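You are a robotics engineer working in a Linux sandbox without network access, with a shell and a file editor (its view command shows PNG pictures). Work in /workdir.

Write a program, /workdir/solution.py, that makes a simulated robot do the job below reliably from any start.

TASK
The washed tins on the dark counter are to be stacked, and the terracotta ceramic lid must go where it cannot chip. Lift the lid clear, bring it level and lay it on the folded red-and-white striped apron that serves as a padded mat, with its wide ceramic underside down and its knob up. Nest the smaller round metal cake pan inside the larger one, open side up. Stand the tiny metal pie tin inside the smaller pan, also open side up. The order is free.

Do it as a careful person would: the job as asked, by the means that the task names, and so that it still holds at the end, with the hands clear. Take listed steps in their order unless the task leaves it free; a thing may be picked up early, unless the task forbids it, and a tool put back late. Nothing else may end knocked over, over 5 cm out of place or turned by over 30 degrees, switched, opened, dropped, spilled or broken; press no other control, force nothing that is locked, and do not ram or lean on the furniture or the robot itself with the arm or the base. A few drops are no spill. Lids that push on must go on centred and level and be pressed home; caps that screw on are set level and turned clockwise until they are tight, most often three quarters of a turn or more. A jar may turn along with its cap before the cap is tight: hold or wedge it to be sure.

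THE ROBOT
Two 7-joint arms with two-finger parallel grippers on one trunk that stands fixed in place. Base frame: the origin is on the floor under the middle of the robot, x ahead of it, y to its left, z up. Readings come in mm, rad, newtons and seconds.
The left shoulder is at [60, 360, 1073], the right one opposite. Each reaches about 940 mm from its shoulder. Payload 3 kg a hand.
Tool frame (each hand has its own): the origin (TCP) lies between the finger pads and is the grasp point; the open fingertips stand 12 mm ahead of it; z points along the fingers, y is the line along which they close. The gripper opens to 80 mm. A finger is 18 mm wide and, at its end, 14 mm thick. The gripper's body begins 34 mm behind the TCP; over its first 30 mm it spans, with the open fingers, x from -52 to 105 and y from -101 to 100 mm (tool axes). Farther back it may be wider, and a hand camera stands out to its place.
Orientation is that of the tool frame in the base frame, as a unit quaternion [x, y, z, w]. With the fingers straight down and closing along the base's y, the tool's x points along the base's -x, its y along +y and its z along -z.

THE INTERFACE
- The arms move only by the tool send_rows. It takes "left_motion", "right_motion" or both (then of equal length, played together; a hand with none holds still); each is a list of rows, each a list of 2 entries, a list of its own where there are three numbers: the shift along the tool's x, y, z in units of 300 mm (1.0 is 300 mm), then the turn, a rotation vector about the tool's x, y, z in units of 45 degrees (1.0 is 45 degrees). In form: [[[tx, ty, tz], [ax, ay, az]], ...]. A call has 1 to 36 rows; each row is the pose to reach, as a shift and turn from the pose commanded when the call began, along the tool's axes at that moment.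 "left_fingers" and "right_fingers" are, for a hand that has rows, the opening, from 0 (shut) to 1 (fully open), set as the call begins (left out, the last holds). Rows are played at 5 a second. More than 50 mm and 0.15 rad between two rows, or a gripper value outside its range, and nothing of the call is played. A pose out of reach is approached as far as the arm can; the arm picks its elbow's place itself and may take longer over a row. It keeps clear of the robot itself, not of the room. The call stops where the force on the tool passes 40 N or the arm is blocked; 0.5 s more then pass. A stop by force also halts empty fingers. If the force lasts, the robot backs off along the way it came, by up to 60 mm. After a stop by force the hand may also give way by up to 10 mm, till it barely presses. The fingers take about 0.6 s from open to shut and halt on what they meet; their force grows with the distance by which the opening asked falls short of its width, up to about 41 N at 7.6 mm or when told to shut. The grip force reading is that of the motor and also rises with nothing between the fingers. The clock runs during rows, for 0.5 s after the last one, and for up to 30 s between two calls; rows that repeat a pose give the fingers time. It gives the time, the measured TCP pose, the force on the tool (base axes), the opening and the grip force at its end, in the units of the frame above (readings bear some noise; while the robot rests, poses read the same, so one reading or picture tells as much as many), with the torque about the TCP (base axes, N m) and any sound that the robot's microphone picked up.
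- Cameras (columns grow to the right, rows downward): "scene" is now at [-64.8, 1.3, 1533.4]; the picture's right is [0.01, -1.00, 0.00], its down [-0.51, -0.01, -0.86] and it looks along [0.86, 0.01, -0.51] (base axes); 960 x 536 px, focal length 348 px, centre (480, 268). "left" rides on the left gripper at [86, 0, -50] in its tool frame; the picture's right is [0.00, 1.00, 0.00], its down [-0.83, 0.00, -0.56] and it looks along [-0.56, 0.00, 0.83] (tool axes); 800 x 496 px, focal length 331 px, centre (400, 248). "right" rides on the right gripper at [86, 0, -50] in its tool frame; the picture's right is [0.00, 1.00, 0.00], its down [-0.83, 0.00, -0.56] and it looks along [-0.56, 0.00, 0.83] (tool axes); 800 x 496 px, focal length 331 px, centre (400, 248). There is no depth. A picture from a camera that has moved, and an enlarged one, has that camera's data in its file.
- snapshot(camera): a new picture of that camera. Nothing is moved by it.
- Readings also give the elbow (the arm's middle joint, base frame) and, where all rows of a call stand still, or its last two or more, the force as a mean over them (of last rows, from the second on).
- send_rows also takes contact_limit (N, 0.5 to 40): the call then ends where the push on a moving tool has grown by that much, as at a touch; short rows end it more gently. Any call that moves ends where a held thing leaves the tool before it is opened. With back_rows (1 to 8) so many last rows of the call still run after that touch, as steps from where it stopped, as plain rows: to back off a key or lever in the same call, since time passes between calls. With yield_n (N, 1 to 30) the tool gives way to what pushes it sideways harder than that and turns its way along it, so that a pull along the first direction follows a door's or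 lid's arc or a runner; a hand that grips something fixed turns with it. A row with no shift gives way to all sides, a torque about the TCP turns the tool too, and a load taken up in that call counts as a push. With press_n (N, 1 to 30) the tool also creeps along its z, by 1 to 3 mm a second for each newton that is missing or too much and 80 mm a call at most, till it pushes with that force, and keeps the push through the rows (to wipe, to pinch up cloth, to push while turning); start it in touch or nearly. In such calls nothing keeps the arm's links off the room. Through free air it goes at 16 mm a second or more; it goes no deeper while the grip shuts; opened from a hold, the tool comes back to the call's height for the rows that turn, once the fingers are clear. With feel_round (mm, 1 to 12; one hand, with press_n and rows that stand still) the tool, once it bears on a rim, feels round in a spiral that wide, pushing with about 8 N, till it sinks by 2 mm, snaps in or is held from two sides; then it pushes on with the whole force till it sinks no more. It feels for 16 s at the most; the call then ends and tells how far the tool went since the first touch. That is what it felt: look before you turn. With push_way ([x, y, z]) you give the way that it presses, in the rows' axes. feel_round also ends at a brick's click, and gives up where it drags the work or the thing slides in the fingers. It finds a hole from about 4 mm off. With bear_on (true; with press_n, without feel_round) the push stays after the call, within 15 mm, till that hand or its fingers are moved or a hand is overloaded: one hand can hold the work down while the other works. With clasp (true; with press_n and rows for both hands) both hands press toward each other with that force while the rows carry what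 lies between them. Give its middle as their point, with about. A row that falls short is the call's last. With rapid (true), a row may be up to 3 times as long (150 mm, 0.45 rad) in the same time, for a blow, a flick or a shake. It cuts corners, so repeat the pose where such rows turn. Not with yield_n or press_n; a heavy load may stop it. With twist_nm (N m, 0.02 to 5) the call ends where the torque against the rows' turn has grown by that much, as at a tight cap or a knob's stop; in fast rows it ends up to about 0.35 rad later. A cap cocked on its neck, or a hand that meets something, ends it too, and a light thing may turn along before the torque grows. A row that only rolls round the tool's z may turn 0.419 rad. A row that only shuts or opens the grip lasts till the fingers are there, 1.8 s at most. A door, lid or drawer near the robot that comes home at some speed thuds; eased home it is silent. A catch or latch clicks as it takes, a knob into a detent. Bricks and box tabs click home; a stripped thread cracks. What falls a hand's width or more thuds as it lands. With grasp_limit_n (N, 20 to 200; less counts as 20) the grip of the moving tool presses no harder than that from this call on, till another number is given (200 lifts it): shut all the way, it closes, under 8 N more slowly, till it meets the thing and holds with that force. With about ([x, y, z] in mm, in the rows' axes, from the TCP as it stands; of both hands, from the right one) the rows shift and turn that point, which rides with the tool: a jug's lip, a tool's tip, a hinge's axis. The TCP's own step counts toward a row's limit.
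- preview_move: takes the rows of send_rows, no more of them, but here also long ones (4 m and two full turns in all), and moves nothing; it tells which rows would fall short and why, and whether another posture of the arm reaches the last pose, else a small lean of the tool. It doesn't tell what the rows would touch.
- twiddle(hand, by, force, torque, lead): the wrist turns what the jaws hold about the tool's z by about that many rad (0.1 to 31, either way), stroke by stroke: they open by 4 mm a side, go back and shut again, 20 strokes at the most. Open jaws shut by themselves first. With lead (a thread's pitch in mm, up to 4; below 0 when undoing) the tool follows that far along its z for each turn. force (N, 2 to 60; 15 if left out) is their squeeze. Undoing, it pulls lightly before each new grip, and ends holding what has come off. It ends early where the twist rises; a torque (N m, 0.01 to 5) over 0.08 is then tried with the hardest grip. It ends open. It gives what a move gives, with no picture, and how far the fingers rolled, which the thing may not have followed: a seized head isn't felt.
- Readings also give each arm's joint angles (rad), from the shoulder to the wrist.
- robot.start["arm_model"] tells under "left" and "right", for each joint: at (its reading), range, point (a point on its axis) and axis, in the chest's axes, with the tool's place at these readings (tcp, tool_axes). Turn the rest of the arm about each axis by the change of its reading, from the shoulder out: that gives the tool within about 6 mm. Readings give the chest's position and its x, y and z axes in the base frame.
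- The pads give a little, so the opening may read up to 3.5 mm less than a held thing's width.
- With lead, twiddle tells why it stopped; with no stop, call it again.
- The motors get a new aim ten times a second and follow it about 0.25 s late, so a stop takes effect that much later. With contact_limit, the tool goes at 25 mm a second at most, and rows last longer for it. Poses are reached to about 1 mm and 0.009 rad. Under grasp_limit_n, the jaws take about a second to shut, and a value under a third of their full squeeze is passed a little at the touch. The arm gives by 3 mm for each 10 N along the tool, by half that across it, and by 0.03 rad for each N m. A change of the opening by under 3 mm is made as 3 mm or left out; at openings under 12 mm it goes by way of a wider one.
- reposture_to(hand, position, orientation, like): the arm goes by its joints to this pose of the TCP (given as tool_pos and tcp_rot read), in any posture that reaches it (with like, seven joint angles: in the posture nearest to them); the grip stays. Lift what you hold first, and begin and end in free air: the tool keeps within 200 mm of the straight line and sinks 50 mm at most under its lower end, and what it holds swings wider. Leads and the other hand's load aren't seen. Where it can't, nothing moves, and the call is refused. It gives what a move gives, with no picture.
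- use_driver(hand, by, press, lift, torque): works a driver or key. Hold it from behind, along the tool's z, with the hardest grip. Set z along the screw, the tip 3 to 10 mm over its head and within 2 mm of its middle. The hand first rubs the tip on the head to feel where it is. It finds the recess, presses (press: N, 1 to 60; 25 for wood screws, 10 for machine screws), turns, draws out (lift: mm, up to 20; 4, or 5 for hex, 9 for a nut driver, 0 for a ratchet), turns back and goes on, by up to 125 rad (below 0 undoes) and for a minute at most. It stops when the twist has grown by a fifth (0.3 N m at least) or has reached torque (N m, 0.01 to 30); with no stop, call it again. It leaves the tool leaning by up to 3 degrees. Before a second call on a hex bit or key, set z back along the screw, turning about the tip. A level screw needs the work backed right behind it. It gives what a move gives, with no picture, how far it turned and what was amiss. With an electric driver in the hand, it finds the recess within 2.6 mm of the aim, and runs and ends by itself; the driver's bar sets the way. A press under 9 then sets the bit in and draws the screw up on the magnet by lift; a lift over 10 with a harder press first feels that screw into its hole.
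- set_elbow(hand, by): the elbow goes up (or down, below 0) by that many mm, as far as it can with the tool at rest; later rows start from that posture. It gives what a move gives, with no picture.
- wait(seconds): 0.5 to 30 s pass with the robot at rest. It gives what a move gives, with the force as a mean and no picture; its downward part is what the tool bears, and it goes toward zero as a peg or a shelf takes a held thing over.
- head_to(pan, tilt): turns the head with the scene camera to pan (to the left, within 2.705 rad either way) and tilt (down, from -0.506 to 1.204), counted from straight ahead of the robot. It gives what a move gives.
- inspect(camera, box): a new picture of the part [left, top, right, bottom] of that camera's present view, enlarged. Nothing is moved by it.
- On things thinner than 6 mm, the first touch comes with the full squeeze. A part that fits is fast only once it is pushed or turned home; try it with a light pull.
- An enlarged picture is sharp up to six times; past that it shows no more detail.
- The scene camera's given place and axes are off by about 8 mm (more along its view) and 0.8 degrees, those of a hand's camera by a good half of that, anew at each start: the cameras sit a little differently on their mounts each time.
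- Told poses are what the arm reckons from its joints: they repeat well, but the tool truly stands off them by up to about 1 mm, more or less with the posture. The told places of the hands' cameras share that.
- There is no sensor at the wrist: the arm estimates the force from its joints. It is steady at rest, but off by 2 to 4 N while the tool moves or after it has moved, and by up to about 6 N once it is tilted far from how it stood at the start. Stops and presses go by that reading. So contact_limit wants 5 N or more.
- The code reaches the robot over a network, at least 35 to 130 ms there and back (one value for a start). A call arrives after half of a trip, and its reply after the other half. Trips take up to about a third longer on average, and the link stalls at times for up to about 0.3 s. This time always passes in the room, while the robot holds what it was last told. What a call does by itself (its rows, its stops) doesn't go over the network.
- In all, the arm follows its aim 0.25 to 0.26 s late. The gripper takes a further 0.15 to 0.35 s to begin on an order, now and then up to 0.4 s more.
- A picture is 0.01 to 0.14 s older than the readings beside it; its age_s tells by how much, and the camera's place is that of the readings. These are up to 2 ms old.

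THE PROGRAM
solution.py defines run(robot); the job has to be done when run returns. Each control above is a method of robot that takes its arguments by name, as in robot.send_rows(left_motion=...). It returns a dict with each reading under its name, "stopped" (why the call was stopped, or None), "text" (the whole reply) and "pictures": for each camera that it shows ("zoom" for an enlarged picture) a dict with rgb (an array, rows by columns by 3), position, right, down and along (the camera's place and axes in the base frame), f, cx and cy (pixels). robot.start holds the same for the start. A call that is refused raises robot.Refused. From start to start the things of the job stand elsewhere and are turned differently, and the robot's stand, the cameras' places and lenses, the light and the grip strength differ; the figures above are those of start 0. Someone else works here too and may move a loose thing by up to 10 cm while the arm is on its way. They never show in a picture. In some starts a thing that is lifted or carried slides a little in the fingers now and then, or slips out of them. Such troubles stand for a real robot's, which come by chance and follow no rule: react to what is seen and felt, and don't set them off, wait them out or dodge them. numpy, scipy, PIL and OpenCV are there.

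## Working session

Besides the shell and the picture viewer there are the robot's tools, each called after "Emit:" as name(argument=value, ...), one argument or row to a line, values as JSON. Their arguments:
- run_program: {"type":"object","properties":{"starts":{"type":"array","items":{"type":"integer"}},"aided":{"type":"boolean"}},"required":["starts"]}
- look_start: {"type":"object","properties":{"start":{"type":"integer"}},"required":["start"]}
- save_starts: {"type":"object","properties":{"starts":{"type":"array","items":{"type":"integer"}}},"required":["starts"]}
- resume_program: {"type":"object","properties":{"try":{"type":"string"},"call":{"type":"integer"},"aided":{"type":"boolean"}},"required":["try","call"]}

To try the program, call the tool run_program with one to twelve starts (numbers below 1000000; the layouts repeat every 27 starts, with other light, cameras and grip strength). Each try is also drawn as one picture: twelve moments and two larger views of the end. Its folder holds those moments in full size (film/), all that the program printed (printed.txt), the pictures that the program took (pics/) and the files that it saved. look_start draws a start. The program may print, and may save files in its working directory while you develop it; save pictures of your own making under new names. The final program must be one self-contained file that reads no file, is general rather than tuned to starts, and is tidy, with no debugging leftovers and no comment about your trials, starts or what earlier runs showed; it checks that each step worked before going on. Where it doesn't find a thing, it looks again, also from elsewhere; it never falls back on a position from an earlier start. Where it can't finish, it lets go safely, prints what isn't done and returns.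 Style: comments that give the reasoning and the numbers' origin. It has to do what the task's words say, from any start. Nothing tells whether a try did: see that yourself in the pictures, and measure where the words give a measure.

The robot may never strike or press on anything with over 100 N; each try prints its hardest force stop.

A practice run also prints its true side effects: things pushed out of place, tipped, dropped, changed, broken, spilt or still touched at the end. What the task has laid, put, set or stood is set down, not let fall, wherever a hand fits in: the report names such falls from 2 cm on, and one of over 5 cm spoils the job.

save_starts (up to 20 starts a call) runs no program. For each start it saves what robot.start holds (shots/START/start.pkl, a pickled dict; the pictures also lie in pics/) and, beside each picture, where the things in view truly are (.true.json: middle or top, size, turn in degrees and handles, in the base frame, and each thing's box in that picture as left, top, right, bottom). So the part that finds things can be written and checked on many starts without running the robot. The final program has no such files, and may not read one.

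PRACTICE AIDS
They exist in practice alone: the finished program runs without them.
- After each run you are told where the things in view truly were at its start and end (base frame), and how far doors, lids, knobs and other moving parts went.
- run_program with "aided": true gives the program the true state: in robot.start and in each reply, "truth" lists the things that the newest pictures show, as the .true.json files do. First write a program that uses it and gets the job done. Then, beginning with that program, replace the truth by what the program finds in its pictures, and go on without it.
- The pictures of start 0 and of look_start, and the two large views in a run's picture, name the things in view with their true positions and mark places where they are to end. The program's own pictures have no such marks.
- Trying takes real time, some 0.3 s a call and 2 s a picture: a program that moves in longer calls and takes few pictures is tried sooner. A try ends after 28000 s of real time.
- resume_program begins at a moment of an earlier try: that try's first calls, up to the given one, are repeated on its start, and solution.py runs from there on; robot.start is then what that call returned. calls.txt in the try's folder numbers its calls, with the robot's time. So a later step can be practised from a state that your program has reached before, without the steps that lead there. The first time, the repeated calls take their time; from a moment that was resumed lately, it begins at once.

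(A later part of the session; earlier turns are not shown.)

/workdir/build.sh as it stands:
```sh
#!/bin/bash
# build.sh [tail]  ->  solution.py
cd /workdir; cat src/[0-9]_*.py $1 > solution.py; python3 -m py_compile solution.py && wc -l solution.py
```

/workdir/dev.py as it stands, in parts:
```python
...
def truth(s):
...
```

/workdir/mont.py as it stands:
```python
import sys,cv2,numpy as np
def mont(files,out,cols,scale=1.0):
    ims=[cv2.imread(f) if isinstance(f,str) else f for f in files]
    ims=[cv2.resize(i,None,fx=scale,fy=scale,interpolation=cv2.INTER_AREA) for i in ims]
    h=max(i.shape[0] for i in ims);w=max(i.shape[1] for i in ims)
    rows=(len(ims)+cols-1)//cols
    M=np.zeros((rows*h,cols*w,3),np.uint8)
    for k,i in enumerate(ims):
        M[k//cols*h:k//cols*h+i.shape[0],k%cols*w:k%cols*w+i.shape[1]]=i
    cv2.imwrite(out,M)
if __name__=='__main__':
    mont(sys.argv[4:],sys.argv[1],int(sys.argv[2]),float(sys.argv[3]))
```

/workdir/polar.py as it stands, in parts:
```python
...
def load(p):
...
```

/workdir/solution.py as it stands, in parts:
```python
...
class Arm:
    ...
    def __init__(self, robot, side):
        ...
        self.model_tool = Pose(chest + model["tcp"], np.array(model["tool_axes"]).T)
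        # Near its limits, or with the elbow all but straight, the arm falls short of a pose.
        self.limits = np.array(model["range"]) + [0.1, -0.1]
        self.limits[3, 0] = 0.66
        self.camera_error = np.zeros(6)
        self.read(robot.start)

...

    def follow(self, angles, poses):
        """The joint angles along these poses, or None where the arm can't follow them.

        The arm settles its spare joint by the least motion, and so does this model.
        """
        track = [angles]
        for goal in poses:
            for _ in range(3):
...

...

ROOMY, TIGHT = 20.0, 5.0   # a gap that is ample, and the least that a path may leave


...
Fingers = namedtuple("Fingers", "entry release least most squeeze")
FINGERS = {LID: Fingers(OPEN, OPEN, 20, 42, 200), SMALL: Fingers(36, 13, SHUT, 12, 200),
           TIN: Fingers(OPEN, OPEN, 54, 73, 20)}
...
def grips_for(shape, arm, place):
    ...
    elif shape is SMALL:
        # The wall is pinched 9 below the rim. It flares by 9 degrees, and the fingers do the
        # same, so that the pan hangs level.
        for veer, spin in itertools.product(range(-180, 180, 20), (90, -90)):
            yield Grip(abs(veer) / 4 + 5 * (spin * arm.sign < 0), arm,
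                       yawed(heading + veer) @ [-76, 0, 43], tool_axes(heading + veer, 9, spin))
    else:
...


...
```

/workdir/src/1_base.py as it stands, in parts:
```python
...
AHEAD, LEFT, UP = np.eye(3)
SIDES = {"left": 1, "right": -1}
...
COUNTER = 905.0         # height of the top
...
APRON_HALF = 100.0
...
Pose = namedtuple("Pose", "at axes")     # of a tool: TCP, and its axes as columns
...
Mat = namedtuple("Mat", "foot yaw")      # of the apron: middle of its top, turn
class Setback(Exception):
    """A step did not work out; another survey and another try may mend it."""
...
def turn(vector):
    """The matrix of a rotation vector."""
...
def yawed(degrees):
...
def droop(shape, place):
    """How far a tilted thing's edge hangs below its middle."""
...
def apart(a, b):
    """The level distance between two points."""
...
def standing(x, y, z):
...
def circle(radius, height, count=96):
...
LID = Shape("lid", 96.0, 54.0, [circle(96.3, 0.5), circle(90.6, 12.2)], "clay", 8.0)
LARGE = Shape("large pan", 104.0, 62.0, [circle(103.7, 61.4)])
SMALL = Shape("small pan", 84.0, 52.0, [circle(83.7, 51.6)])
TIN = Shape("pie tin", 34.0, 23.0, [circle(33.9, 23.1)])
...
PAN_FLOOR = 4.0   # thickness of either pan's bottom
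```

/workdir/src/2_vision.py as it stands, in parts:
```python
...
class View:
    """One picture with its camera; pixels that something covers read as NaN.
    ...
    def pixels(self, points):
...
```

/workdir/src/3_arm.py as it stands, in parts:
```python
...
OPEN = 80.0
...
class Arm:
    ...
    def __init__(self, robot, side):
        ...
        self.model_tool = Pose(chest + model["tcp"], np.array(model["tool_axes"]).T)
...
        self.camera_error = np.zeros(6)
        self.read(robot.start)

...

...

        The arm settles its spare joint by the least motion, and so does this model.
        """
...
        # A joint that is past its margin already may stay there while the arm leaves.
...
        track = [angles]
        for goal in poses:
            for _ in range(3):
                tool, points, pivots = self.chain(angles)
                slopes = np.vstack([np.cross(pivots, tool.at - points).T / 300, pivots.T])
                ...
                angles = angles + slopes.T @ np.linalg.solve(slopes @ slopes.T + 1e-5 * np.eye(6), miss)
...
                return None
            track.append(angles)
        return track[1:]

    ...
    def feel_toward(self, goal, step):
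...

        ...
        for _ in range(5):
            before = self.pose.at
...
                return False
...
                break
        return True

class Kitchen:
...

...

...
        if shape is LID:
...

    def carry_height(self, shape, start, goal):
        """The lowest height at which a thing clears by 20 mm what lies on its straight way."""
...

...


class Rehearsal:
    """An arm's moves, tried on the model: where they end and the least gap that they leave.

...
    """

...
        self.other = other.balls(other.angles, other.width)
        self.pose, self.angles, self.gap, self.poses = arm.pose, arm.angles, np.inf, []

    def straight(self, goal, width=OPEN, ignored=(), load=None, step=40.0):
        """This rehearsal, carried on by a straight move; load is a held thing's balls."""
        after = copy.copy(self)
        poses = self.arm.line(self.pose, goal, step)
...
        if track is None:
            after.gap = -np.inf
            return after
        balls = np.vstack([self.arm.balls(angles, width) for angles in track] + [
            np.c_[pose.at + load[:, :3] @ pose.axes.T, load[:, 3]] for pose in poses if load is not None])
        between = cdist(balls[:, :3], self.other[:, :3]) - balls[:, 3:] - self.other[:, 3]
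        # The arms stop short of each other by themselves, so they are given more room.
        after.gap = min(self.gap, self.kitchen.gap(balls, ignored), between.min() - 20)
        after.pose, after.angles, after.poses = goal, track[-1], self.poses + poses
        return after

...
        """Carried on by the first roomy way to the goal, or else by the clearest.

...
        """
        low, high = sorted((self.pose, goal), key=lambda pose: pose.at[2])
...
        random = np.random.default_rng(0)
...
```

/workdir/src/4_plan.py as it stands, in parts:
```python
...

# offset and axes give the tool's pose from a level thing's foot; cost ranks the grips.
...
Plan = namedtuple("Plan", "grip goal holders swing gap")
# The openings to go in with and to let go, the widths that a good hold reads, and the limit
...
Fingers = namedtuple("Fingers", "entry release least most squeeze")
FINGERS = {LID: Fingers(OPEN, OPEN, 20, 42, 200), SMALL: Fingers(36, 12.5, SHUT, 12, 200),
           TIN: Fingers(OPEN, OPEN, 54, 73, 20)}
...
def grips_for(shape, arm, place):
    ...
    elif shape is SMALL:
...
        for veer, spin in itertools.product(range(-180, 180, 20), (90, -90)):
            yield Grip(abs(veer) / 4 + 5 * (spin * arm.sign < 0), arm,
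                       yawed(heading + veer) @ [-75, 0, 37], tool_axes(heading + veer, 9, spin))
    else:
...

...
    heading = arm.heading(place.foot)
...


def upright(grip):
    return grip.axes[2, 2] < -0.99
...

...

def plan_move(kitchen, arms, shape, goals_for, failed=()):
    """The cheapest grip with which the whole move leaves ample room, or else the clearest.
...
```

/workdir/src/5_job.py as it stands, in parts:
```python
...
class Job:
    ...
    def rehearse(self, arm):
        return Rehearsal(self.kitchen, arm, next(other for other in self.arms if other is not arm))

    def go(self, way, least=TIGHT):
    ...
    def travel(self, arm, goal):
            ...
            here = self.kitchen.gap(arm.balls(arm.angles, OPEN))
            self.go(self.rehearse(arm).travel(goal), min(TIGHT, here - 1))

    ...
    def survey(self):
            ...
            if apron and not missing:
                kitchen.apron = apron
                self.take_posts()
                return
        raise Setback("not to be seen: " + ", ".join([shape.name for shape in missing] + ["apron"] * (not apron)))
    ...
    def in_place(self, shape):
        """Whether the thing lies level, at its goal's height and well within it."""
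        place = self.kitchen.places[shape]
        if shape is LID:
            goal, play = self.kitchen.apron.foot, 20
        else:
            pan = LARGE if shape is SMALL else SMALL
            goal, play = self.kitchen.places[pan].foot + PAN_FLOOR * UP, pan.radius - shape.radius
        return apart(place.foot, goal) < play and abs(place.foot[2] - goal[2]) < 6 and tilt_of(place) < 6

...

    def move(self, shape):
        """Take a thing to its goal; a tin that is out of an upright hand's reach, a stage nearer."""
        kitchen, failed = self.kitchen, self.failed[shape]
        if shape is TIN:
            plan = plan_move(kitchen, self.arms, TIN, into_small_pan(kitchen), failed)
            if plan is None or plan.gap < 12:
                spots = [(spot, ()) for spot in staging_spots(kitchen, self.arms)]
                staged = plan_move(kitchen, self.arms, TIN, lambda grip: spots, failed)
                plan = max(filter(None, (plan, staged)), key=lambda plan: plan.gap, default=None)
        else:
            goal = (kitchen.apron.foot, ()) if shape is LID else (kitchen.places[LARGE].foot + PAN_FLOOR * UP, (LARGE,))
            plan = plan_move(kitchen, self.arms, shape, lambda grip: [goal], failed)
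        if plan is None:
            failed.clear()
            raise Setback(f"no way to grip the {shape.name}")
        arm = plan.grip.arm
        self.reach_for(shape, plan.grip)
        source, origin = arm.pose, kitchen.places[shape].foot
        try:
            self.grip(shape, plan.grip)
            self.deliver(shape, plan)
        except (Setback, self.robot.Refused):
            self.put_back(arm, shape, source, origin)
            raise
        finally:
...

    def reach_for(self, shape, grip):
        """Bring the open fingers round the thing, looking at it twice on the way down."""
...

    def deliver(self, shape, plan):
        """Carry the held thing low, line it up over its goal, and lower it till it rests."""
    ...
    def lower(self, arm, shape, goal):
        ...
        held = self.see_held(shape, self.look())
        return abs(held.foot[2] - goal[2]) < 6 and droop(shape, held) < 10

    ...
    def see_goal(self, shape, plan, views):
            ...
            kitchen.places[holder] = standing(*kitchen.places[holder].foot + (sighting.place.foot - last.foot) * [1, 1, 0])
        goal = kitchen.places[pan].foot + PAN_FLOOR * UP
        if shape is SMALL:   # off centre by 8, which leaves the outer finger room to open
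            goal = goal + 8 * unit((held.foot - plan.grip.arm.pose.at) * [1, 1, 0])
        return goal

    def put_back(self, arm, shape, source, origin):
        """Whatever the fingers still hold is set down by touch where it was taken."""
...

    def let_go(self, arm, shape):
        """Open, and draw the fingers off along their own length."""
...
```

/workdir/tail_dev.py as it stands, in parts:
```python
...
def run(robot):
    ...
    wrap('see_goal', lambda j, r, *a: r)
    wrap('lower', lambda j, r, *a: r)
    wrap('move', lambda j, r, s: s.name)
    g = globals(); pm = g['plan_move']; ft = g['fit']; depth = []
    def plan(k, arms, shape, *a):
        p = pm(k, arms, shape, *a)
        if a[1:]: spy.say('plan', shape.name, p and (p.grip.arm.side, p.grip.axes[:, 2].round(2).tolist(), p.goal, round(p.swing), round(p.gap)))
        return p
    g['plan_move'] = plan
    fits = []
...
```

```bash
cd /workdir && head -7 runs/010_start13/printed.txt && python3 - <<'EOF'
p='src/3_arm.py'; s=open(p).read()
s=s.replace('''        # Near its limits, or with the elbow all but straight, the arm falls short of a pose.
        self.limits = np.array(model["range"]) + [0.1, -0.1]
        self.limits[3, 0] = 0.66
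''','''        self.ranges = np.array(model["range"])
''')
s=s.replace('''    def follow(self, angles, poses):
        """The joint angles along these poses, or None where the arm can't follow them.

        The arm settles its spare joint by the least motion, and so does this model.
        """
        track = [angles]
''','''    def follow(self, angles, poses, margin):
        """The joint angles along these poses, or None where one comes within margin of its end.

        The arm settles its spare joint by the least motion, and so does this model.
        """
        low, high = (self.ranges + [margin, -margin]).T
        low[3] = 0.55 + margin / 2   # the elbow is straight at 0.47, and the arm shuns that
        # A joint that is past its margin already may stay there while the arm leaves.
        low, high = np.minimum(low, angles - 0.03), np.maximum(high, angles + 0.03)
        track = [angles]
''')
s=s.replace('''            # A joint that is past its margin already may stay there while the arm leaves.
            if (miss @ miss > 1e-4 or np.abs(angles - track[-1]).max() > 0.45
                    or (angles < np.minimum(self.limits[:, 0], track[0] - 0.03)).any()
                    or (angles > np.maximum(self.limits[:, 1], track[0] + 0.03)).any()):
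                return None
''','''            if miss @ miss > 1e-4 or np.abs(angles - track[-1]).max() > 0.45 or ((angles < low) | (angles > high)).any():
                return None
''')
s=s.replace('''            before = self.pose.at
            if not self.play(self.line(self.pose, goal, step), contact_limit=6):
                return False
            if np.linalg.norm(self.pose.at - before) < 3.0:
                break
''','''            before = self.pose.at
            stopped = self.play(self.line(self.pose, goal, step), contact_limit=6)
            if not stopped:
                return False
            if np.linalg.norm(self.pose.at - before) < 3.0 or "left the tool" in stopped:
                break
''')
a=s.index("class Rehearsal:")
s=s[:a]+'''class Rehearsal:
    """An arm's moves, tried on the model: where they end and the least gap that they leave.

    The model foretells a joint to about 0.1 rad, so a plan for many moves keeps a wider
    margin to the joints' ends than the one move that comes next.
    """

    def __init__(self, kitchen, arm, other, margin=0.18):
        self.kitchen, self.arm, self.margin = kitchen, arm, margin
        self.other = other.balls(other.angles, other.width)
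        self.pose, self.angles, self.gap, self.poses = arm.pose, arm.angles, np.inf, []

    def straight(self, goal, width=OPEN, ignored=(), load=None, step=40.0):
        """This rehearsal, carried on by a straight move; load is a held thing's balls."""
        after = copy.copy(self)
        poses = self.arm.line(self.pose, goal, step)
        track = self.arm.follow(self.angles, poses, self.margin) if self.gap > -np.inf else None
        if track is None:
            after.gap = -np.inf
            return after
        balls = np.vstack([self.arm.balls(angles, width) for angles in track] + [
            np.c_[pose.at + load[:, :3] @ pose.axes.T, load[:, 3]] for pose in poses if load is not None])
        between = cdist(balls[:, :3], self.other[:, :3]) - balls[:, 3:] - self.other[:, 3]
        # The arms stop short of each other by themselves, so they are given more room.
        after.gap = min(self.gap, self.kitchen.gap(balls, ignored), between.min() - 20)
        after.pose, after.angles, after.poses = goal, track[-1], self.poses + poses
        return after

    def travel(self, goal, ignored=(), detours=0):
        """Carried on by the first roomy way to the goal, or else by the clearest.

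        The usual ways go by a corner over or before the lower end. Only if none of them will
        do, so many detours are tried, by poses drawn at random near that end.
        """
        low, high = sorted((self.pose, goal), key=lambda pose: pose.at[2])
        x, y, z = low.at
        near, inward = min(x, high.at[0]), y - 120 * self.arm.sign
        corners = [Pose(np.array(at), low.axes) for at in (
            (x, y, high.at[2]), low.at - 150 * low.axes[:, 2], (near, y, z + 120), (near, inward, z + 120),
            (near, inward, z + 20), (near - 100, high.at[1], high.at[2]))]
        random = np.random.default_rng(0)
        others = (Pose(random.normal(low.at + [-30, 0, 80], 80), turn(random.normal(0, 0.4, 3)) @ low.axes)
                  for _ in range(detours))
        best = self.straight(goal, ignored=ignored)
        # The lower end itself bounds the gap of every way.
        ample = min(ROOMY, self.gap, self.kitchen.gap(hand_balls(low, OPEN), ignored) - 1)
        for vias, enough in ((corners, ample), (others, min(ample, 2 * TIGHT))):
            for via in vias:
                if best.gap >= enough:
                    break
                way = self.straight(via, ignored=ignored)
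                if way.gap > best.gap + 1:
                    way = way.straight(goal, ignored=ignored)
                    best = way if way.gap > best.gap + 1 else best
        return best
'''
open(p,'w').write(s)

p='src/4_plan.py'; s=open(p).read()
s=s.replace('''# offset and axes give the tool's pose from a level thing's foot; cost ranks the grips.
Grip = namedtuple("Grip", "cost arm offset axes")
''','''# offset and axes give the tool's pose from a level thing's foot; cost ranks the grips.
# A grip's manner is to "lift", or to draw the thing along the counter by a "nip" or a "hook".
Grip = namedtuple("Grip", "cost arm offset axes manner", defaults=["lift"])
''')
s=s.replace('''        # The wall is pinched 9 below the rim. It flares by 9 degrees, and the fingers do the
        # same, so that the pan hangs level.
''','''        # The wall is pinched 15 below the rim; any deeper, and the outer finger would not fit
        # between the two pans. It flares by 9 degrees, and so do the fingers: the pan hangs level.
''').replace("[-76, 0, 43]","[-75, 0, 37]").replace("Fingers(36, 13, SHUT, 12, 200)","Fingers(36, 12.5, SHUT, 12, 200)")
s=s.replace('''def upright(grip):''','''def drags_for(arm, place):
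    """The ways in which this hand can draw the tin from where no lifting grip gets at it."""
    heading = arm.heading(place.foot)
    for tilt, veer in itertools.product((30, 22, 38, 14, 46, 52), range(-90, 91, 10)):
        axes, cost = tool_axes(heading + veer, tilt, 180), abs(tilt - 30) / 2 + abs(veer) / 4
        short = yawed(heading + veer) @ -AHEAD
        # The pads' front corners still catch the rim from 17 short of its middle.
        yield Grip(cost, arm, 17 * short + (25 + max(0, tilt - 40) / 3) * UP, axes, "nip")
        # One finger of the open hand stands in the tin, 12 over the counter, and the hand
        # beside it. A finger that slants by more than the wall does would ride over the rim.
        for side in (1, -1) if tilt <= 30 else ():
            fingertip = axes @ [0, side * (OPEN / 2 + 7), 12]
            yield Grip(20 + cost, arm, 12 * UP + 4 * short - fingertip, axes, "hook")


def upright(grip):''')
a=s.index("def plan_move(")
s=s[:a]+'''def approaches(kitchen, arms, shape, grips, failed):
    """Cheapest first, each grip that may be in reach: its pose, and the room round the hand there.

    Grips much like the failed ones are left out.
    """
    for grip in sorted(grips, key=lambda grip: grip.cost):
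        pose = grip_pose(grip, kitchen.places[shape])
        if grip.arm.may_reach(pose) and not any(
                old.arm is grip.arm and old.manner == grip.manner and np.linalg.norm(old.axes - grip.axes) < 0.2
                for old in failed):
            yield grip, pose, kitchen.gap(hand_balls(pose, FINGERS[shape].entry), surroundings(kitchen, shape))


def rehearse_reach(kitchen, arms, shape, arm, pose):
    start = Rehearsal(kitchen, arm, arms[1 - arms.index(arm)])
    return start.travel(raised(pose, HOVER)).straight(pose, FINGERS[shape].entry, surroundings(kitchen, shape))


def plan_move(kitchen, arms, shape, goals_for, failed=()):
    """The cheapest grip with which the whole move leaves ample room, or else the clearest.

    goals_for gives, for a grip, the places to which it may take the thing, each with the
    things that it then rests in.
    """
    place, fingers = kitchen.places[shape], FINGERS[shape]
    grips = [grip for arm in arms for grip in grips_for(shape, arm, place)]
    need, best = TIGHT, None
    for grip, pose, room in approaches(kitchen, arms, shape, grips, failed):
        arm, gripped = grip.arm, None
        for (goal, holders), k in itertools.product(goals_for(grip), range(5)):
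            follow = arm.heading(goal) - arm.heading(place.foot)
            swing = (follow / 2, follow, 0, follow - 35, follow + 35)[k]
            down, ignored = carrying(pose, place, goal, swing), (shape,) + holders
            if room < need or not arm.may_reach(down) or kitchen.gap(hand_balls(down, OPEN), ignored) < need:
                continue
            gripped = gripped or rehearse_reach(kitchen, arms, shape, arm, pose)
            if gripped.gap < need:
                break
            height = kitchen.carry_height(shape, place.foot, goal)
            way = (gripped.straight(raised(pose, height - place.foot[2]), fingers.entry, surroundings(kitchen, shape))
                   .straight(raised(down, height - goal[2]), fingers.entry, (shape,), load_of(shape, place, pose))
                   .straight(down, fingers.release, ignored).straight(backed(down, HOVER), fingers.release, ignored))
            if way.gap >= need:
                way = way.travel(post_of(arm), (shape,))
            if way.gap >= need:
                need, best = way.gap + 0.5, Plan(grip, goal, holders, swing, way.gap)
            if need > AMPLE:
                return best
    return best


def plan_drag(kitchen, arms, target, failed):
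    """Like plan_move, to draw the tin along the bare counter some way nearer to a target."""
    place = kitchen.places[TIN]
    ends = [place.foot + yawed(way) @ AHEAD * length for way in range(0, 360, 20) for length in (90, 45)]
    ends = [end for end in ends if apart(end, target) < apart(place.foot, target) - 15
            and min(kitchen.room_at(spot) for spot in np.linspace(place.foot, end, 6)[1:]) > TIN.radius + 5]
    ends.sort(key=lambda end: apart(end, target))
    grips = [grip for arm in arms for grip in drags_for(arm, place)]
    need, best = TIGHT, None
    for grip, pose, room in approaches(kitchen, arms, TIN, grips, failed):
        gripped = None
        for end in ends:
            drawn = Pose(pose.at + end - place.foot, pose.axes)
            if room < need or kitchen.gap(hand_balls(drawn, OPEN), (TIN,)) < need:
                continue
            gripped = gripped or rehearse_reach(kitchen, arms, TIN, grip.arm, pose)
            if gripped.gap < need:
                break
            way = gripped.straight(drawn, OPEN, (TIN,)).straight(backed(drawn, HOVER), OPEN, (TIN,))
            if way.gap >= need:
                way = way.travel(post_of(grip.arm), (TIN,))
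            if way.gap >= need:
                need, best = way.gap + 0.5, Plan(grip, end, (), 0, way.gap)
            if need > AMPLE:
                return best
    return best


def into_small_pan(kitchen):
    """The tin's goal. Only an upright hand gets low enough between the pans' rims."""
    goal = kitchen.goal_of(TIN)
    return lambda grip: [(goal, (LARGE, SMALL))] if upright(grip) else []


def staging_spots(kitchen, arms):
    """A few free places on the counter from which an upright hand can take the tin on."""
    front, _, right, left = kitchen.area()
    spots = [np.array([x, y, COUNTER]) for x in front + np.arange(80, 250, 40) for y in np.arange(right + 80, left, 30)]
    # Past 100 mm more room is of no use, and a shorter way is better.
    spots.sort(key=lambda spot: 0.2 * apart(spot, kitchen.places[LARGE].foot) + 0.1 * spot[0]
               + 0.05 * apart(spot, kitchen.places[TIN].foot) - min(100, kitchen.room_at(spot)))

    def serves(spot):
        later = copy.copy(kitchen)
        later.places = {**kitchen.places, TIN: standing(*spot)}
        plan = plan_move(later, arms, TIN, into_small_pan(later))
        return plan is not None and plan.gap > 15

    return list(itertools.islice(filter(serves, spots[:30]), 3))


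def plans_for(kitchen, arms, shape, failed):
    """Plans for the thing's next move, the most direct first.

    A tin that is out of an upright hand's reach is first set down nearer, and one that stands
    in a corner is first drawn out of it.
    """
    if shape is not TIN:
        goal = kitchen.goal_of(shape), (LARGE,) * (shape is SMALL)
        yield plan_move(kitchen, arms, shape, lambda grip: [goal], failed)
        return
    yield plan_move(kitchen, arms, TIN, into_small_pan(kitchen), failed)
    spots = staging_spots(kitchen, arms)
    if spots:
        yield plan_move(kitchen, arms, TIN, lambda grip: [(spot, ()) for spot in spots], failed)
        yield plan_drag(kitchen, arms, spots[0], failed)


def choose_plan(kitchen, arms, shape, failed=()):
    """The first plan that leaves fair room, or else the clearest; None if there is none."""
    plans = []
    for plan in filter(None, plans_for(kitchen, arms, shape, failed)):
        plans.append(plan)
        if plan.gap >= FAIR:
            break
    return max(plans, key=lambda plan: plan.gap, default=None)
'''
s=s.replace("def approaches(kitchen, arms, shape, grips, failed):","def approaches(kitchen, shape, grips, failed):").replace("approaches(kitchen, arms, ","approaches(kitchen, ")
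open(p,'w').write(s)

p='src/3_arm.py'; s=open(p).read()
s=s.replace('''ROOMY, TIGHT = 20.0, 5.0   # a gap that is ample, and the least that a path may leave
''','''# Gaps between the arm and the room. Its model and the things' places are good to about 5 mm,
# the least that a path may leave; past 16 the search for a better grip ends.
ROOMY, AMPLE, FAIR, TIGHT = 20.0, 16.0, 12.0, 5.0
''')
s=s.replace('''    def carry_height(self''','''    def room_at(self, spot):
        """How far a spot on the counter is from everything but the tin."""
        x, y, _ = np.abs((spot - self.apron.foot) @ yawed(self.apron.yaw)) - APRON_HALF
        return min([np.hypot(max(x, 0), max(y, 0)), self.gap(np.r_[spot + 150 * UP, 0][None])]
                   + [apart(spot, place.foot) - shape.radius for shape, place in self.places.items() if shape is not TIN])

    def goal_of(self, shape):
        """Where the thing's foot belongs; the lid keeps 14 mm off the wall."""
        if shape is LID:
            return np.minimum(self.apron.foot, [self.wall - LID.radius - 14, np.inf, np.inf])
        return self.places[LARGE if shape is SMALL else SMALL].foot + PAN_FLOOR * UP

    def carry_height(self''')
open(p,'w').write(s)
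EOF
python3 - <<'EOF'
p='/workdir/src/3_arm.py'; s=open(p).read()
s=s.replace('''        return min([np.hypot(max(x, 0), max(y, 0)), self.gap(np.r_[spot + 150 * UP, 0][None])]
                   + [apart(spot, place.foot) - shape.radius for shape, place in self.places.items() if shape is not TIN])
''','''        fixed = self.gap(np.r_[spot + 150 * UP, 0][None], ignored=self.places)   # at the tubs' height
        return min(np.hypot(max(x, 0), max(y, 0)), fixed,
                   *(apart(spot, self.places[shape].foot) - shape.radius for shape in (LID, LARGE, SMALL)))
''')
open(p,'w').write(s)
EOF
cat dev.py; cat > t9.py <<'EOF'
# coverage of the tin's planner for shifted tins
from t2 import *
def case(n,seed):
    k,arms=setup(n); rng=np.random.default_rng(seed*100+n); T=truth(n)
    k.apron=Mat(k.apron.foot,T['folded apron']['yaw'])
    k.places[LID]=standing(*k.apron.foot); k.places[SMALL]=standing(*k.places[LARGE].foot+[7,0,4])
    f0=k.places[TIN].foot
    for _ in range(200):
        f=f0+(yawed(rng.uniform(0,360))@AHEAD*rng.uniform(50,100) if seed else 0)
        d=min(np.linalg.norm(f+[0,0,20]-a.model_points[0]) for a in arms)
        if k.room_at(f)>44 or not seed: break
    k.places[TIN]=standing(*f)
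    return k,arms,d
def solve(k,arms):
    o=[];ok=False
    for _ in range(5):
        t=time.time(); p=choose_plan(k,arms,TIN); o.append((p.grip.manner+' ' if p else '')+desc(p,time.time()-t))
        if p is None: break
        if p.holders: ok=True; break
        k.places[TIN]=standing(*p.goal)
    return ok,o
if __name__=='__main__':
  for seed in map(int,sys.argv[1].split(',')):
    for n in (map(int,sys.argv[2:]) if sys.argv[2:] else range(27)):
        k,arms,d=case(n,seed); f=k.places[TIN].foot; r=k.room_at(f)
        ok,o=solve(k,arms)
        print('OK  ' if ok else 'FAIL',n,seed,f[:2].round(),'tub',(f-k.tub.foot)[:2].round(),f'd{d:.0f} room{r:.0f}',*o,sep=' | ',flush=True)
EOF
export OMP_NUM_THREADS=1; (timeout 560 python3 t9.py 0 > t9_0.txt 2>&1 &) ; timeout 560 python3 t9.py 1 > t9_1.txt 2>&1; cut -c1-200 t9_0.txt t9_1.txt
```

```text
d 9 f 9 phase 28 w 2.7 2.7 shut [-3. 13.  2.] 1 up [-1.  0. 86.] 2 lean [-1.2, -0.1] 
d 14 f 9 phase 34 w 5.1 5.1 shut [-3.  7.  1.] 0 up [ 1. -1. 85.] 1 lean [0.3, -0.1] 
d 19 f 9 phase 0 w 5.7 5.7 shut [0. 2. 1.] 1 up [ 2.  0. 84.] 1 lean [0.1, 0.7] 
d 9 f 6 phase 27 w 2.7 2.7 shut [-6. 11.  1.] 1 up [-1.  0. 82.] 2 lean [2.6, -0.7] 
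d 14 f 6 phase 31 w 3.5 3.5 shut [-1. 16.  1.] 0 up [ 0. -3. 78.] 3 lean [3.3, -0.3] 
d 19 f 6 phase 24 w 2.7 2.7 shut [-2.  8.  0.] 0 up [ 0.  1. 81.] 2 lean [1.6, -0.7] 
d 9 f 12 phase 33 w 4.3 4.3 shut [-2. 10.  6.] 4 up [-1.  0. 85.] 4 lean [-3.0, 1.6] 
import json,pickle,cv2,numpy as np,glob,time
src=''.join(open(f).read() for f in sorted(glob.glob('/workdir/src/[0-9]_*.py')))
exec(compile(src,'core','exec'))
from mont import mont
def loadpic(p):
    d=json.load(open(p+'.json')); d['rgb']=cv2.imread(p+'.png')[:,:,::-1].copy(); return d
def truth(s):
    T={}
    for c in ['scene','left','right']:
        for t in json.load(open(f'/workdir/shots/{s%27}/pics/000_{c}.true.json'))['things']: T[t['name']]=t
    return T
OK   | 0 | 0 | [772.  68.] | tub | [ 124. -297.] | d784 room145 | lift l c20 t30 h-22 s-3 g16 1.7s | lift l c0 t0 h0 s-7 g20 0.0s
OK   | 1 | 0 | [851. 225.] | tub | [ 138. -140.] | d816 room80 | lift l c40 t30 h70 s0 g21 0.5s | lift l c0 t0 h0 s-6 g20 0.1s
OK   | 2 | 0 | [817. -18.] | tub | [ 137. -402.] | d844 room91 | lift r c48 t22 h-6 s49 g15 4.9s | lift l c3 t0 h0 s-8 g20 0.3s
OK   | 3 | 0 | [847. -34.] | tub | [ 185. -399.] | d865 room137 | lift r c28 t30 h-8 s49 g16 2.2s | lift l c3 t0 h0 s-8 g20 0.3s
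OK   | 4 | 0 | [901. 154.] | tub | [ 198. -161.] | d878 room114 | lift l c36 t38 h36 s-9 g16 1.1s | lift r c0 t0 h0 s-10 g20 0.0s
OK   | 5 | 0 | [862. -76.] | tub | [ 202. -491.] | d864 room138 | lift r c22 t30 h9 s-5 g19 0.7s | lift r c3 t0 h0 s9 g20 0.1s
OK   | 6 | 0 | [885.  33.] | tub | [ 205. -282.] | d900 room130 | lift l c20 t30 h-22 s-5 g16 1.2s | lift r c3 t0 h0 s-9 g20 0.6s
OK   | 7 | 0 | [769.  14.] | tub | [  89. -315.] | d803 room109 | lift r c28 t14 h28 s11 g16 2.0s | lift l c0 t0 h0 s-6 g20 0.0s
OK   | 8 | 0 | [837.  62.] | tub | [ 157. -269.] | d845 room165 | lift l c20 t30 h-21 s-4 g24 0.3s | lift l c0 t0 h0 s-6 g20 0.0s
OK   | 9 | 0 | [811. 160.] | tub | [ 131. -228.] | d791 room153 | lift l c0 t0 h0 s-5 g26 1.8s | lift l c0 t0 h0 s-6 g20 0.0s
OK   | 10 | 0 | [795. 183.] | tub | [ 115. -149.] | d770 room74 | lift l c40 t30 h66 s-8 g16 1.7s | lift l c0 t0 h0 s-6 g20 0.0s
OK   | 11 | 0 | [881. -25.] | tub | [ 201. -397.] | d899 room134 | nip r c0 t30 h22 s0 g17 4.5s | lift r c22 t30 h38 s6 g16 1.0s | lift l c0 t0 h0 s-7 g20 0.0s
OK   | 12 | 0 | [834. 192.] | tub | [ 188. -123.] | d806 room103 | lift l c44 t38 h68 s-8 g16 1.2s | lift l c0 t0 h0 s-7 g20 0.0s
OK   | 13 | 0 | [854. 269.] | tub | [ 147. -146.] | d813 room90 | lift l c38 t30 h63 s0 g16 1.5s | lift l c0 t0 h0 s-7 g20 0.0s
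OK   | 14 | 0 | [ 850. -208.] | tub | [ 170. -495.] | d818 room106 | lift r c25 t30 h-9 s12 g20 1.4s | lift r c3 t0 h0 s-10 g20 0.3s
OK   | 15 | 0 | [812.  14.] | tub | [ 132. -303.] | d841 room146 | lift l c22 t30 h-35 s-4 g21 4.2s | lift r c3 t0 h0 s-9 g20 0.5s
OK   | 16 | 0 | [ 835. -166.] | tub | [ 155. -482.] | d813 room91 | lift r c32 t22 h-16 s11 g16 4.0s | lift r c3 t0 h0 s-9 g20 0.4s
OK   | 17 | 0 | [826.  -8.] | tub | [ 146. -386.] | d856 room107 | lift l c36 t38 h-76 s37 g16 4.3s | lift l c0 t0 h0 s-7 g20 0.0s
OK   | 18 | 0 | [898.  40.] | tub | [ 186. -275.] | d909 room117 | lift l c24 t38 h-21 s-13 g17 0.5s | lift r c3 t0 h0 s-9 g20 0.3s
OK   | 19 | 0 | [ 902. -138.] | tub | [ 200. -503.] | d883 room113 | lift r c40 t38 h15 s-12 g15 3.6s | lift r c3 t0 h0 s9 g20 0.1s
OK   | 20 | 0 | [ 818. -134.] | tub | [ 138. -449.] | d805 room78 | hook r c29 t22 h-3 s0 g18 2.2s | lift l c34 t22 h11 s35 g17 2.7s | lift r c0 t0 h0 s-8 g19 0.0s
OK   | 21 | 0 | [901. 203.] | tub | [ 256. -212.] | d868 room114 | lift l c20 t30 h-11 s-12 g24 0.5s | lift l c0 t0 h0 s-7 g18 0.0s
OK   | 22 | 0 | [833.  35.] | tub | [ 181. -280.] | d852 room165 | lift l c20 t30 h-23 s-4 g24 0.3s | lift l c0 t0 h0 s-6 g20 0.0s
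OK   | 0 | 1 | [813.  -1.] | tub | [ 165. -366.] | d847 room133 | lift r c20 t30 h26 s11 g17 1.1s | lift l c3 t0 h0 s-8 g20 0.4s
OK   | 1 | 1 | [915. 201.] | tub | [ 202. -164.] | d882 room100 | lift l c34 t38 h29 s-54 g16 1.3s | lift l c0 t0 h0 s-4 g18 0.0s
OK   | 2 | 1 | [859.  49.] | tub | [ 179. -335.] | d871 room156 | lift l c30 t30 h19 s34 g19 2.7s | lift l c3 t0 h0 s-8 g20 0.3s
OK   | 3 | 1 | [824.  23.] | tub | [ 162. -342.] | d848 room143 | lift r c24 t22 h27 s5 g19 1.6s | lift l c3 t0 h0 s-8 g20 0.3s
OK   | 4 | 1 | [946.  82.] | tub | [ 243. -233.] | d940 room69 | nip l c4 t38 h-17 s0 g27 0.5s | lift l c20 t30 h-22 s-4 g21 0.4s | lift r c0 t0 h0 s-9 g16 0.0s
OK   | 5 | 1 | [ 798. -152.] | tub | [ 138. -567.] | d781 room92 | lift r c49 t14 h-4 s-43 g18 2.8s | lift r c3 t0 h0 s9 g20 0.2s
OK   | 6 | 1 | [937.  27.] | tub | [ 257. -288.] | d949 room78 | nip l c8 t46 h-21 s0 g28 1.1s | lift l c22 t30 h-35 s-4 g16 1.5s | lift r c3 t0 h0 s-9 g20 0.5s
OK   | 7 | 1 | [682.  13.] | tub | [   2. -316.] | d728 room70 | lift l c4 t0 h0 s-6 g19 0.3s
OK   | 8 | 1 | [887.  -2.] | tub | [ 207. -333.] | d914 room128 | lift l c30 t46 h-34 s-2 g20 1.3s | lift l c0 t0 h0 s-7 g20 0.0s
OK   | 9 | 1 | [722. 135.] | tub | [  42. -253.] | d715 room142 | lift l c0 t0 h0 s-10 g20 0.0s
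OK   | 10 | 1 | [864. 151.] | tub | [ 184. -181.] | d843 room140 | lift l c30 t30 h25 s-15 g19 1.4s | lift l c0 t0 h0 s-6 g20 0.0s
OK   | 11 | 1 | [914.  23.] | tub | [ 234. -349.] | d930 room101 | nip l c4 t38 h-22 s0 g19 0.8s | lift r c22 t30 h38 s7 g17 1.0s | lift l c0 t0 h0 s-7 g20 0.0s
OK   | 12 | 1 | [849. 143.] | tub | [ 203. -172.] | d832 room148 | lift l c32 t30 h35 s-51 g22 0.9s | lift l c0 t0 h0 s-6 g20 0.0s
OK   | 13 | 1 | [906. 294.] | tub | [ 199. -121.] | d861 room101 | nip l c23 t46 h56 s0 g16 1.2s | lift l c38 t30 h63 s21 g21 1.1s | lift l c0 t0 h0 s-7 g20 0.0s
OK   | 14 | 1 | [ 842. -265.] | tub | [ 162. -552.] | d802 room104 | lift r c25 t30 h-13 s14 g20 1.2s | lift r c3 t0 h0 s-10 g20 0.3s
OK   | 15 | 1 | [788. -63.] | tub | [ 108. -380.] | d801 room78 | lift l c39 t38 h-90 s-37 g19 5.2s | lift r c3 t0 h0 s-9 g20 0.5s
OK   | 16 | 1 | [879. -83.] | tub | [ 199. -399.] | d877 room136 | lift r c25 t30 h-1 s48 g14 7.2s | lift r c0 t0 h0 s-7 g20 0.0s
OK   | 17 | 1 | [867. -49.] | tub | [ 187. -427.] | d877 room130 | lift r c22 t30 h11 s-8 g17 0.5s | lift r c3 t0 h0 s9 g20 0.1s
OK   | 18 | 1 | [888. 100.] | tub | [ 176. -215.] | d880 room127 | lift l c20 t30 h-17 s-8 g18 0.4s | lift r c3 t0 h0 s-9 g20 0.2s
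OK   | 19 | 1 | [ 926. -190.] | tub | [ 224. -555.] | d895 room89 | nip r c6 t38 h1 s0 g10 3.5s | lift r c42 t38 h2 s-5 g12 4.1s | lift r c4 t0 h0 s7 g20 0.2s
OK   | 20 | 1 | [ 850. -176.] | tub | [ 170. -491.] | d824 room106 | lift r c22 t30 h3 s-11 g20 1.3s | lift r c3 t0 h0 s-9 g20 0.5s
OK   | 21 | 1 | [857. 155.] | tub | [ 212. -260.] | d837 room158 | lift l c20 t30 h-14 s-9 g24 0.5s | lift l c0 t0 h0 s-7 g18 0.0s
OK   | 22 | 1 | [860. -17.] | tub | [ 208. -332.] | d883 room155 | lift l c20 t30 h-25 s-1 g19 0.4s | lift r c0 t0 h0 s-7 g20 0.1s
OK   | 23 | 1 | [ 822. -115.] | tub | [ 142. -417.] | d814 room91 | lift r c29 t22 h-2 s-17 g19 1.1s | lift r c3 t0 h0 s-9 g20 0.5s
OK   | 24 | 1 | [903. 117.] | tub | [ 257. -298.] | d890 room112 | lift l c20 t30 h-16 s-7 g18 0.5s | lift l c0 t0 h0 s-7 g19 0.0s
OK   | 25 | 1 | [ 853. -178.] | tub | [ 173. -441.] | d826 room113 | lift r c22 t30 h3 s-15 g24 0.9s | lift r c3 t0 h0 s-10 g20 0.3s
FAIL | 26 | 1 | [968. -50.] | tub | [ 318. -415.] | d971 room47 | NONE 0.5s
```

```bash
cd /workdir && export OMP_NUM_THREADS=1; (timeout 1500 python3 t9.py 2,3,4,5 > t9_2.txt 2>&1 &) ; (timeout 1500 python3 t9.py 6,7,8,9 > t9_3.txt 2>&1 &) ; sleep 3; python3 - <<'EOF'
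p='src/5_job.py'; s=open(p).read()
s=s.replace('''        return Rehearsal(self.kitchen, arm, next(other for other in self.arms if other is not arm))
''','''        return Rehearsal(self.kitchen, arm, self.arms[1 - self.arms.index(arm)], margin=0.05)
''')
s=s.replace("self.go(self.rehearse(arm).travel(goal), min(TIGHT, here - 1))","self.go(self.rehearse(arm).travel(goal, detours=150), min(TIGHT, here - 1))")
s=s.replace('''        place = self.kitchen.places[shape]
        if shape is LID:
            goal, play = self.kitchen.apron.foot, 20
        else:
            pan = LARGE if shape is SMALL else SMALL
            goal, play = self.kitchen.places[pan].foot + PAN_FLOOR * UP, pan.radius - shape.radius
        return apart(place.foot, goal) < play and''','''        place, goal = self.kitchen.places[shape], self.kitchen.goal_of(shape)
        play = {LID: 20, SMALL: LARGE.radius - SMALL.radius, TIN: SMALL.radius - TIN.radius}[shape]
        return apart(place.foot, goal) < play and''')
a=s.index("    def move(self"); b=s.index("    def reach_for")
s=s[:a]+'''    def move(self, shape):
        """Take a thing to its goal, or a stage nearer; the hand ends open and clear of it."""
        plan = choose_plan(self.kitchen, self.arms, shape, self.failed[shape])
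        if plan is None:
            self.failed[shape].clear()
            raise Setback(f"no way to grip the {shape.name}")
        arm, manner = plan.grip.arm, plan.grip.manner
        self.reach_for(shape, plan.grip)
        source, origin = arm.pose, self.kitchen.places[shape].foot
        try:
            if manner != "hook":
                self.grip(shape, plan.grip)
            if manner == "lift":
                self.deliver(shape, plan)
            else:
                self.drag(plan)
        except (Setback, self.robot.Refused):
            if manner == "lift":
                self.put_down(shape, plan, source, origin)
            raise
        finally:
            self.let_go(arm, shape)

'''+s[b:]
s=s.replace('''    def deliver(self''','''    def drag(self, plan):
        """Draw the tin along the counter, and see that it came along."""
        arm, start = plan.grip.arm, self.kitchen.places[TIN]
        arm.feel_toward(Pose(arm.pose.at + (plan.goal - start.foot) * [1, 1, 0], arm.pose.axes), 5)
        sighting = locate(TIN, self.look(), around(plan.goal, 100))
        if sighting:
            self.kitchen.places[TIN] = sighting.place
        if apart(self.kitchen.places[TIN].foot, start.foot) < 15:
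            self.failed[TIN].append(plan.grip)
            raise Setback("the pie tin did not come along")

    def deliver(self''')
s=s.replace('''            kitchen.apron = apron
            return apron.foot
''','''            kitchen.apron = apron
            return kitchen.goal_of(LID)
''')
s=s.replace('''        goal = kitchen.places[pan].foot + PAN_FLOOR * UP
        if shape is SMALL:   # off centre by 8, which leaves the outer finger room to open
            goal = goal + 8 *''','''        goal = kitchen.goal_of(shape)
        if shape is SMALL:   # off centre by 9, which leaves room for the outer finger
            goal = goal + 9 *''')
a=s.index("    def put_back"); b=s.index("    def let_go")
s=s[:a]+'''    def put_down(self, shape, plan, source, origin):
        """Set down by touch whatever the fingers still hold.

        Over its goal it goes straight down; from elsewhere, back to where it was taken.
        """
        arm, foot = plan.grip.arm, self.kitchen.places[shape].foot
        if arm.width < SHUT or np.linalg.norm(arm.pose.at - source.at) < 3:
            return
        drop = foot[2] - plan.goal[2]
        if apart(foot, plan.goal) > 30:
            if apart(arm.pose.at, source.at) > 15:
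                over = raised(source, self.kitchen.carry_height(shape, np.r_[foot[:2], origin[2]], origin) - origin[2])
                arm.feel_toward(raised(arm.pose, max(0, over.at[2] - arm.pose.at[2])), 5)
                arm.feel_toward(over, 5)
            drop = arm.pose.at[2] - source.at[2]
        if arm.width > SHUT:
            arm.feel_toward(raised(arm.pose, -drop - 10), 3)

'''+s[b:]
s=s.replace("return abs(held.foot[2] - goal[2]) < 6 and droop(shape, held) < 10","return abs(held.foot[2] - goal[2]) < 9 and droop(shape, held) < 10")
open(p,'w').write(s)
p='tail_dev.py'; s=open(p).read()
s=s.replace("pm = g['plan_move']","pm = g['choose_plan']").replace("g['plan_move'] = plan","g['choose_plan'] = plan").replace("if a[1:]: spy.say('plan', shape.name, p and (p.grip.arm.side,","spy.say('plan', shape.name, p and (p.grip.manner, p.grip.arm.side,")
s=s.replace("    wrap('lower',","    wrap('drag', lambda j, r, *a: told(j, TIN))\n    wrap('lower',")
open(p,'w').write(s)
EOF
./build.sh tail_dev.py; sleep 400; tail -4 t9_0.txt | cut -c1-220; cat t9_2.txt t9_3.txt | wc -l; cat t9_2.txt t9_3.txt | grep -E "FAIL| g[5-9] " | cut -c1-220
```

```text
1350 solution.py
OK   | 23 | 0 | [844. -67.] | tub | [ 164. -369.] | d850 room131 | lift r c38 t30 h30 s8 g15 12.3s | lift r c0 t0 h0 s-9 g20 0.1s
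OK   | 24 | 0 | [957. 197.] | tub | [ 311. -218.] | d924 room58 | nip l c4 t38 h-10 s0 g19 1.2s | lift l c20 t30 h-13 s-10 g24 0.5s | lift l c0 t0 h0 s-7 g19 0.0s
OK   | 25 | 0 | [ 808. -118.] | tub | [ 128. -381.] | d800 room94 | lift r c52 t14 h-12 s47 g12 3.4s | lift r c0 t0 h0 s-8 g16 0.0s
OK   | 26 | 0 | [871. -54.] | tub | [ 221. -419.] | d879 room144 | lift r c41 t30 h1 s53 g16 3.5s | lift l c3 t0 h0 s-8 g20 0.2s
216
FAIL | 6 | 2 | [930. -20.] | tub | [ 250. -335.] | d946 room85 | NONE 1.7s
OK   | 19 | 2 | [ 877. -198.] | tub | [ 175. -563.] | d846 room100 | nip r c16 t38 h-39 s0 g16 4.4s | hook r c32 t30 h-42 s0 g7 2.7s | lift r c50 t22 h-31 s29 g11 2.5s | lift r c3 t0 h0 s9 g20 0.2s
FAIL | 18 | 3 | [951.  23.] | tub | [ 239. -292.] | d964 room64 | NONE 0.4s
FAIL | 26 | 3 | [944. -31.] | tub | [ 294. -396.] | d955 room71 | NONE 0.6s
FAIL | 4 | 4 | [877. 223.] | tub | [174. -92.] | d842 room72 | NONE 0.6s
FAIL | 11 | 4 | [951.  39.] | tub | [ 271. -333.] | d959 room64 | NONE 0.2s
OK   | 19 | 4 | [ 845. -126.] | tub | [ 143. -491.] | d833 room79 | hook r c32 t22 h-13 s0 g8 1.6s | hook r c30 t30 h-30 s0 g19 3.8s | lift r c50 t22 h-31 s-41 g11 2.5s | lift r c3 t0 h0 s9 g20 0.1s
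FAIL | 11 | 5 | [949. -49.] | tub | [ 269. -421.] | d954 room66 | NONE 0.4s
FAIL | 23 | 5 | [943. -62.] | tub | [ 263. -364.] | d944 room72 | NONE 1.2s
FAIL | 5 | 6 | [932. -18.] | tub | [ 272. -433.] | d949 room83 | NONE 0.8s
OK   | 12 | 6 | [870. 247.] | tub | [224. -68.] | d831 room48 | nip l c22 t38 h62 s0 g6 1.1s | lift l c38 t30 h56 s17 g16 3.2s | lift l c0 t0 h0 s-6 g20 0.1s
FAIL | 19 | 6 | [949. -80.] | tub | [ 247. -445.] | d943 room66 | NONE 0.7s
FAIL | 23 | 6 | [934. -40.] | tub | [ 254. -342.] | d942 room81 | NONE 1.3s
OK   | 4 | 7 | [832. 217.] | tub | [129. -98.] | d799 room45 | nip l c22 t30 h80 s0 g8 0.7s | lift l c4 t0 h0 s-6 g17 0.8s | lift r c0 t0 h0 s-9 g16 0.0s
FAIL | 6 | 7 | [956.  42.] | tub | [ 276. -273.] | d962 room59 | NONE 1.2s
OK   | 12 | 7 | [795. 233.] | tub | [149. -82.] | d760 room55 | nip l c30 t46 h80 s0 g6 0.6s | lift l c48 t46 h64 s-7 g17 0.7s | lift l c0 t0 h0 s-7 g20 0.0s
FAIL | 14 | 7 | [ 799. -227.] | tub | [ 119. -514.] | d765 room57 | NONE 1.6s
FAIL | 18 | 7 | [932. -22.] | tub | [ 220. -337.] | d947 room83 | NONE 0.8s
OK   | 19 | 7 | [ 901. -209.] | tub | [ 199. -574.] | d867 room95 | nip r c23 t46 h-50 s0 g12 3.2s | nip r c10 t30 h-32 s0 g8 2.2s | lift r c34 t22 h-32 s-40 g12 2.1s | lift r c3 t0 h0 s9 g20 0.1s
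OK   | 1 | 8 | [908. 257.] | tub | [ 195. -108.] | d867 room88 | hook l c28 t30 h23 s0 g7 0.7s | lift l c35 t30 h48 s-53 g16 1.7s | lift l c0 t0 h0 s-4 g18 0.1s
FAIL | 14 | 8 | [ 795. -213.] | tub | [ 115. -500.] | d764 room52 | NONE 1.1s
FAIL | 18 | 8 | [955.  51.] | tub | [ 243. -264.] | d958 room60 | NONE 0.4s
FAIL | 4 | 9 | [881. 233.] | tub | [178. -82.] | d844 room62 | NONE 0.5s
FAIL | 5 | 9 | [947. -98.] | tub | [ 287. -513.] | d936 room68 | NONE 1.1s
OK   | 13 | 9 | [857. 326.] | tub | [150. -89.] | d811 room58 | nip l c28 t46 h78 s0 g9 0.6s | lift l c46 t46 h63 s-51 g24 0.7s | lift l c0 t0 h0 s-6 g20 0.0s
OK   | 19 | 9 | [ 843. -156.] | tub | [ 141. -521.] | d822 room80 | lift r c24 t22 h15 s-46 g9 1.8s | lift r c0 t0 h0 s9 g20 0.0s
OK   | 23 | 9 | [938. -74.] | tub | [ 258. -376.] | d936 room77 | nip r c6 t38 h8 s0 g6 1.5s | lift l c22 t30 h-37 s-42 g19 1.1s | lift r c3 t0 h0 s-9 g20 0.5s
```

```bash
cd /workdir && cat > t10.py <<'EOF'
from t2 import *
ims=[]
for n,cam in ((0,'scene'),(3,'scene'),(7,'scene'),(11,'scene')):
    r=Fake(n); arms=[Arm(r,s) for s in SIDES]; pic=r.start['pictures'][cam]
    v=View(pic,cam,np.zeros(6),np.array([[0,0,0,1.]])); K=3
    im=cv2.resize(pic['rgb'],None,fx=K,fy=K,interpolation=cv2.INTER_CUBIC)
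    for a in arms:
        for y,col in ((78,(255,0,0)),(-78,(0,255,0))):
            c=a.pose.at+a.pose.axes@[0,y,-135]; p=v.pixels(c)*K; d=(c-v.eye)@v.axes[2]
            cv2.circle(im,tuple(int(x) for x in p),int(32*v.f/d*K),col,1)
        c=a.pose.at+a.pose.axes@[0,0,-120]; x,y=(v.pixels(c)*K).astype(int)
        ims.append(cv2.copyMakeBorder(im,300,300,300,300,0)[y+100:y+500,x+100:x+500])
cv2.imwrite('tmp_m.png',np.vstack([np.hstack(ims[:4]),np.hstack(ims[4:])])[:,:,::-1])
EOF
python3 t10.py
```

```text
(no output)
```

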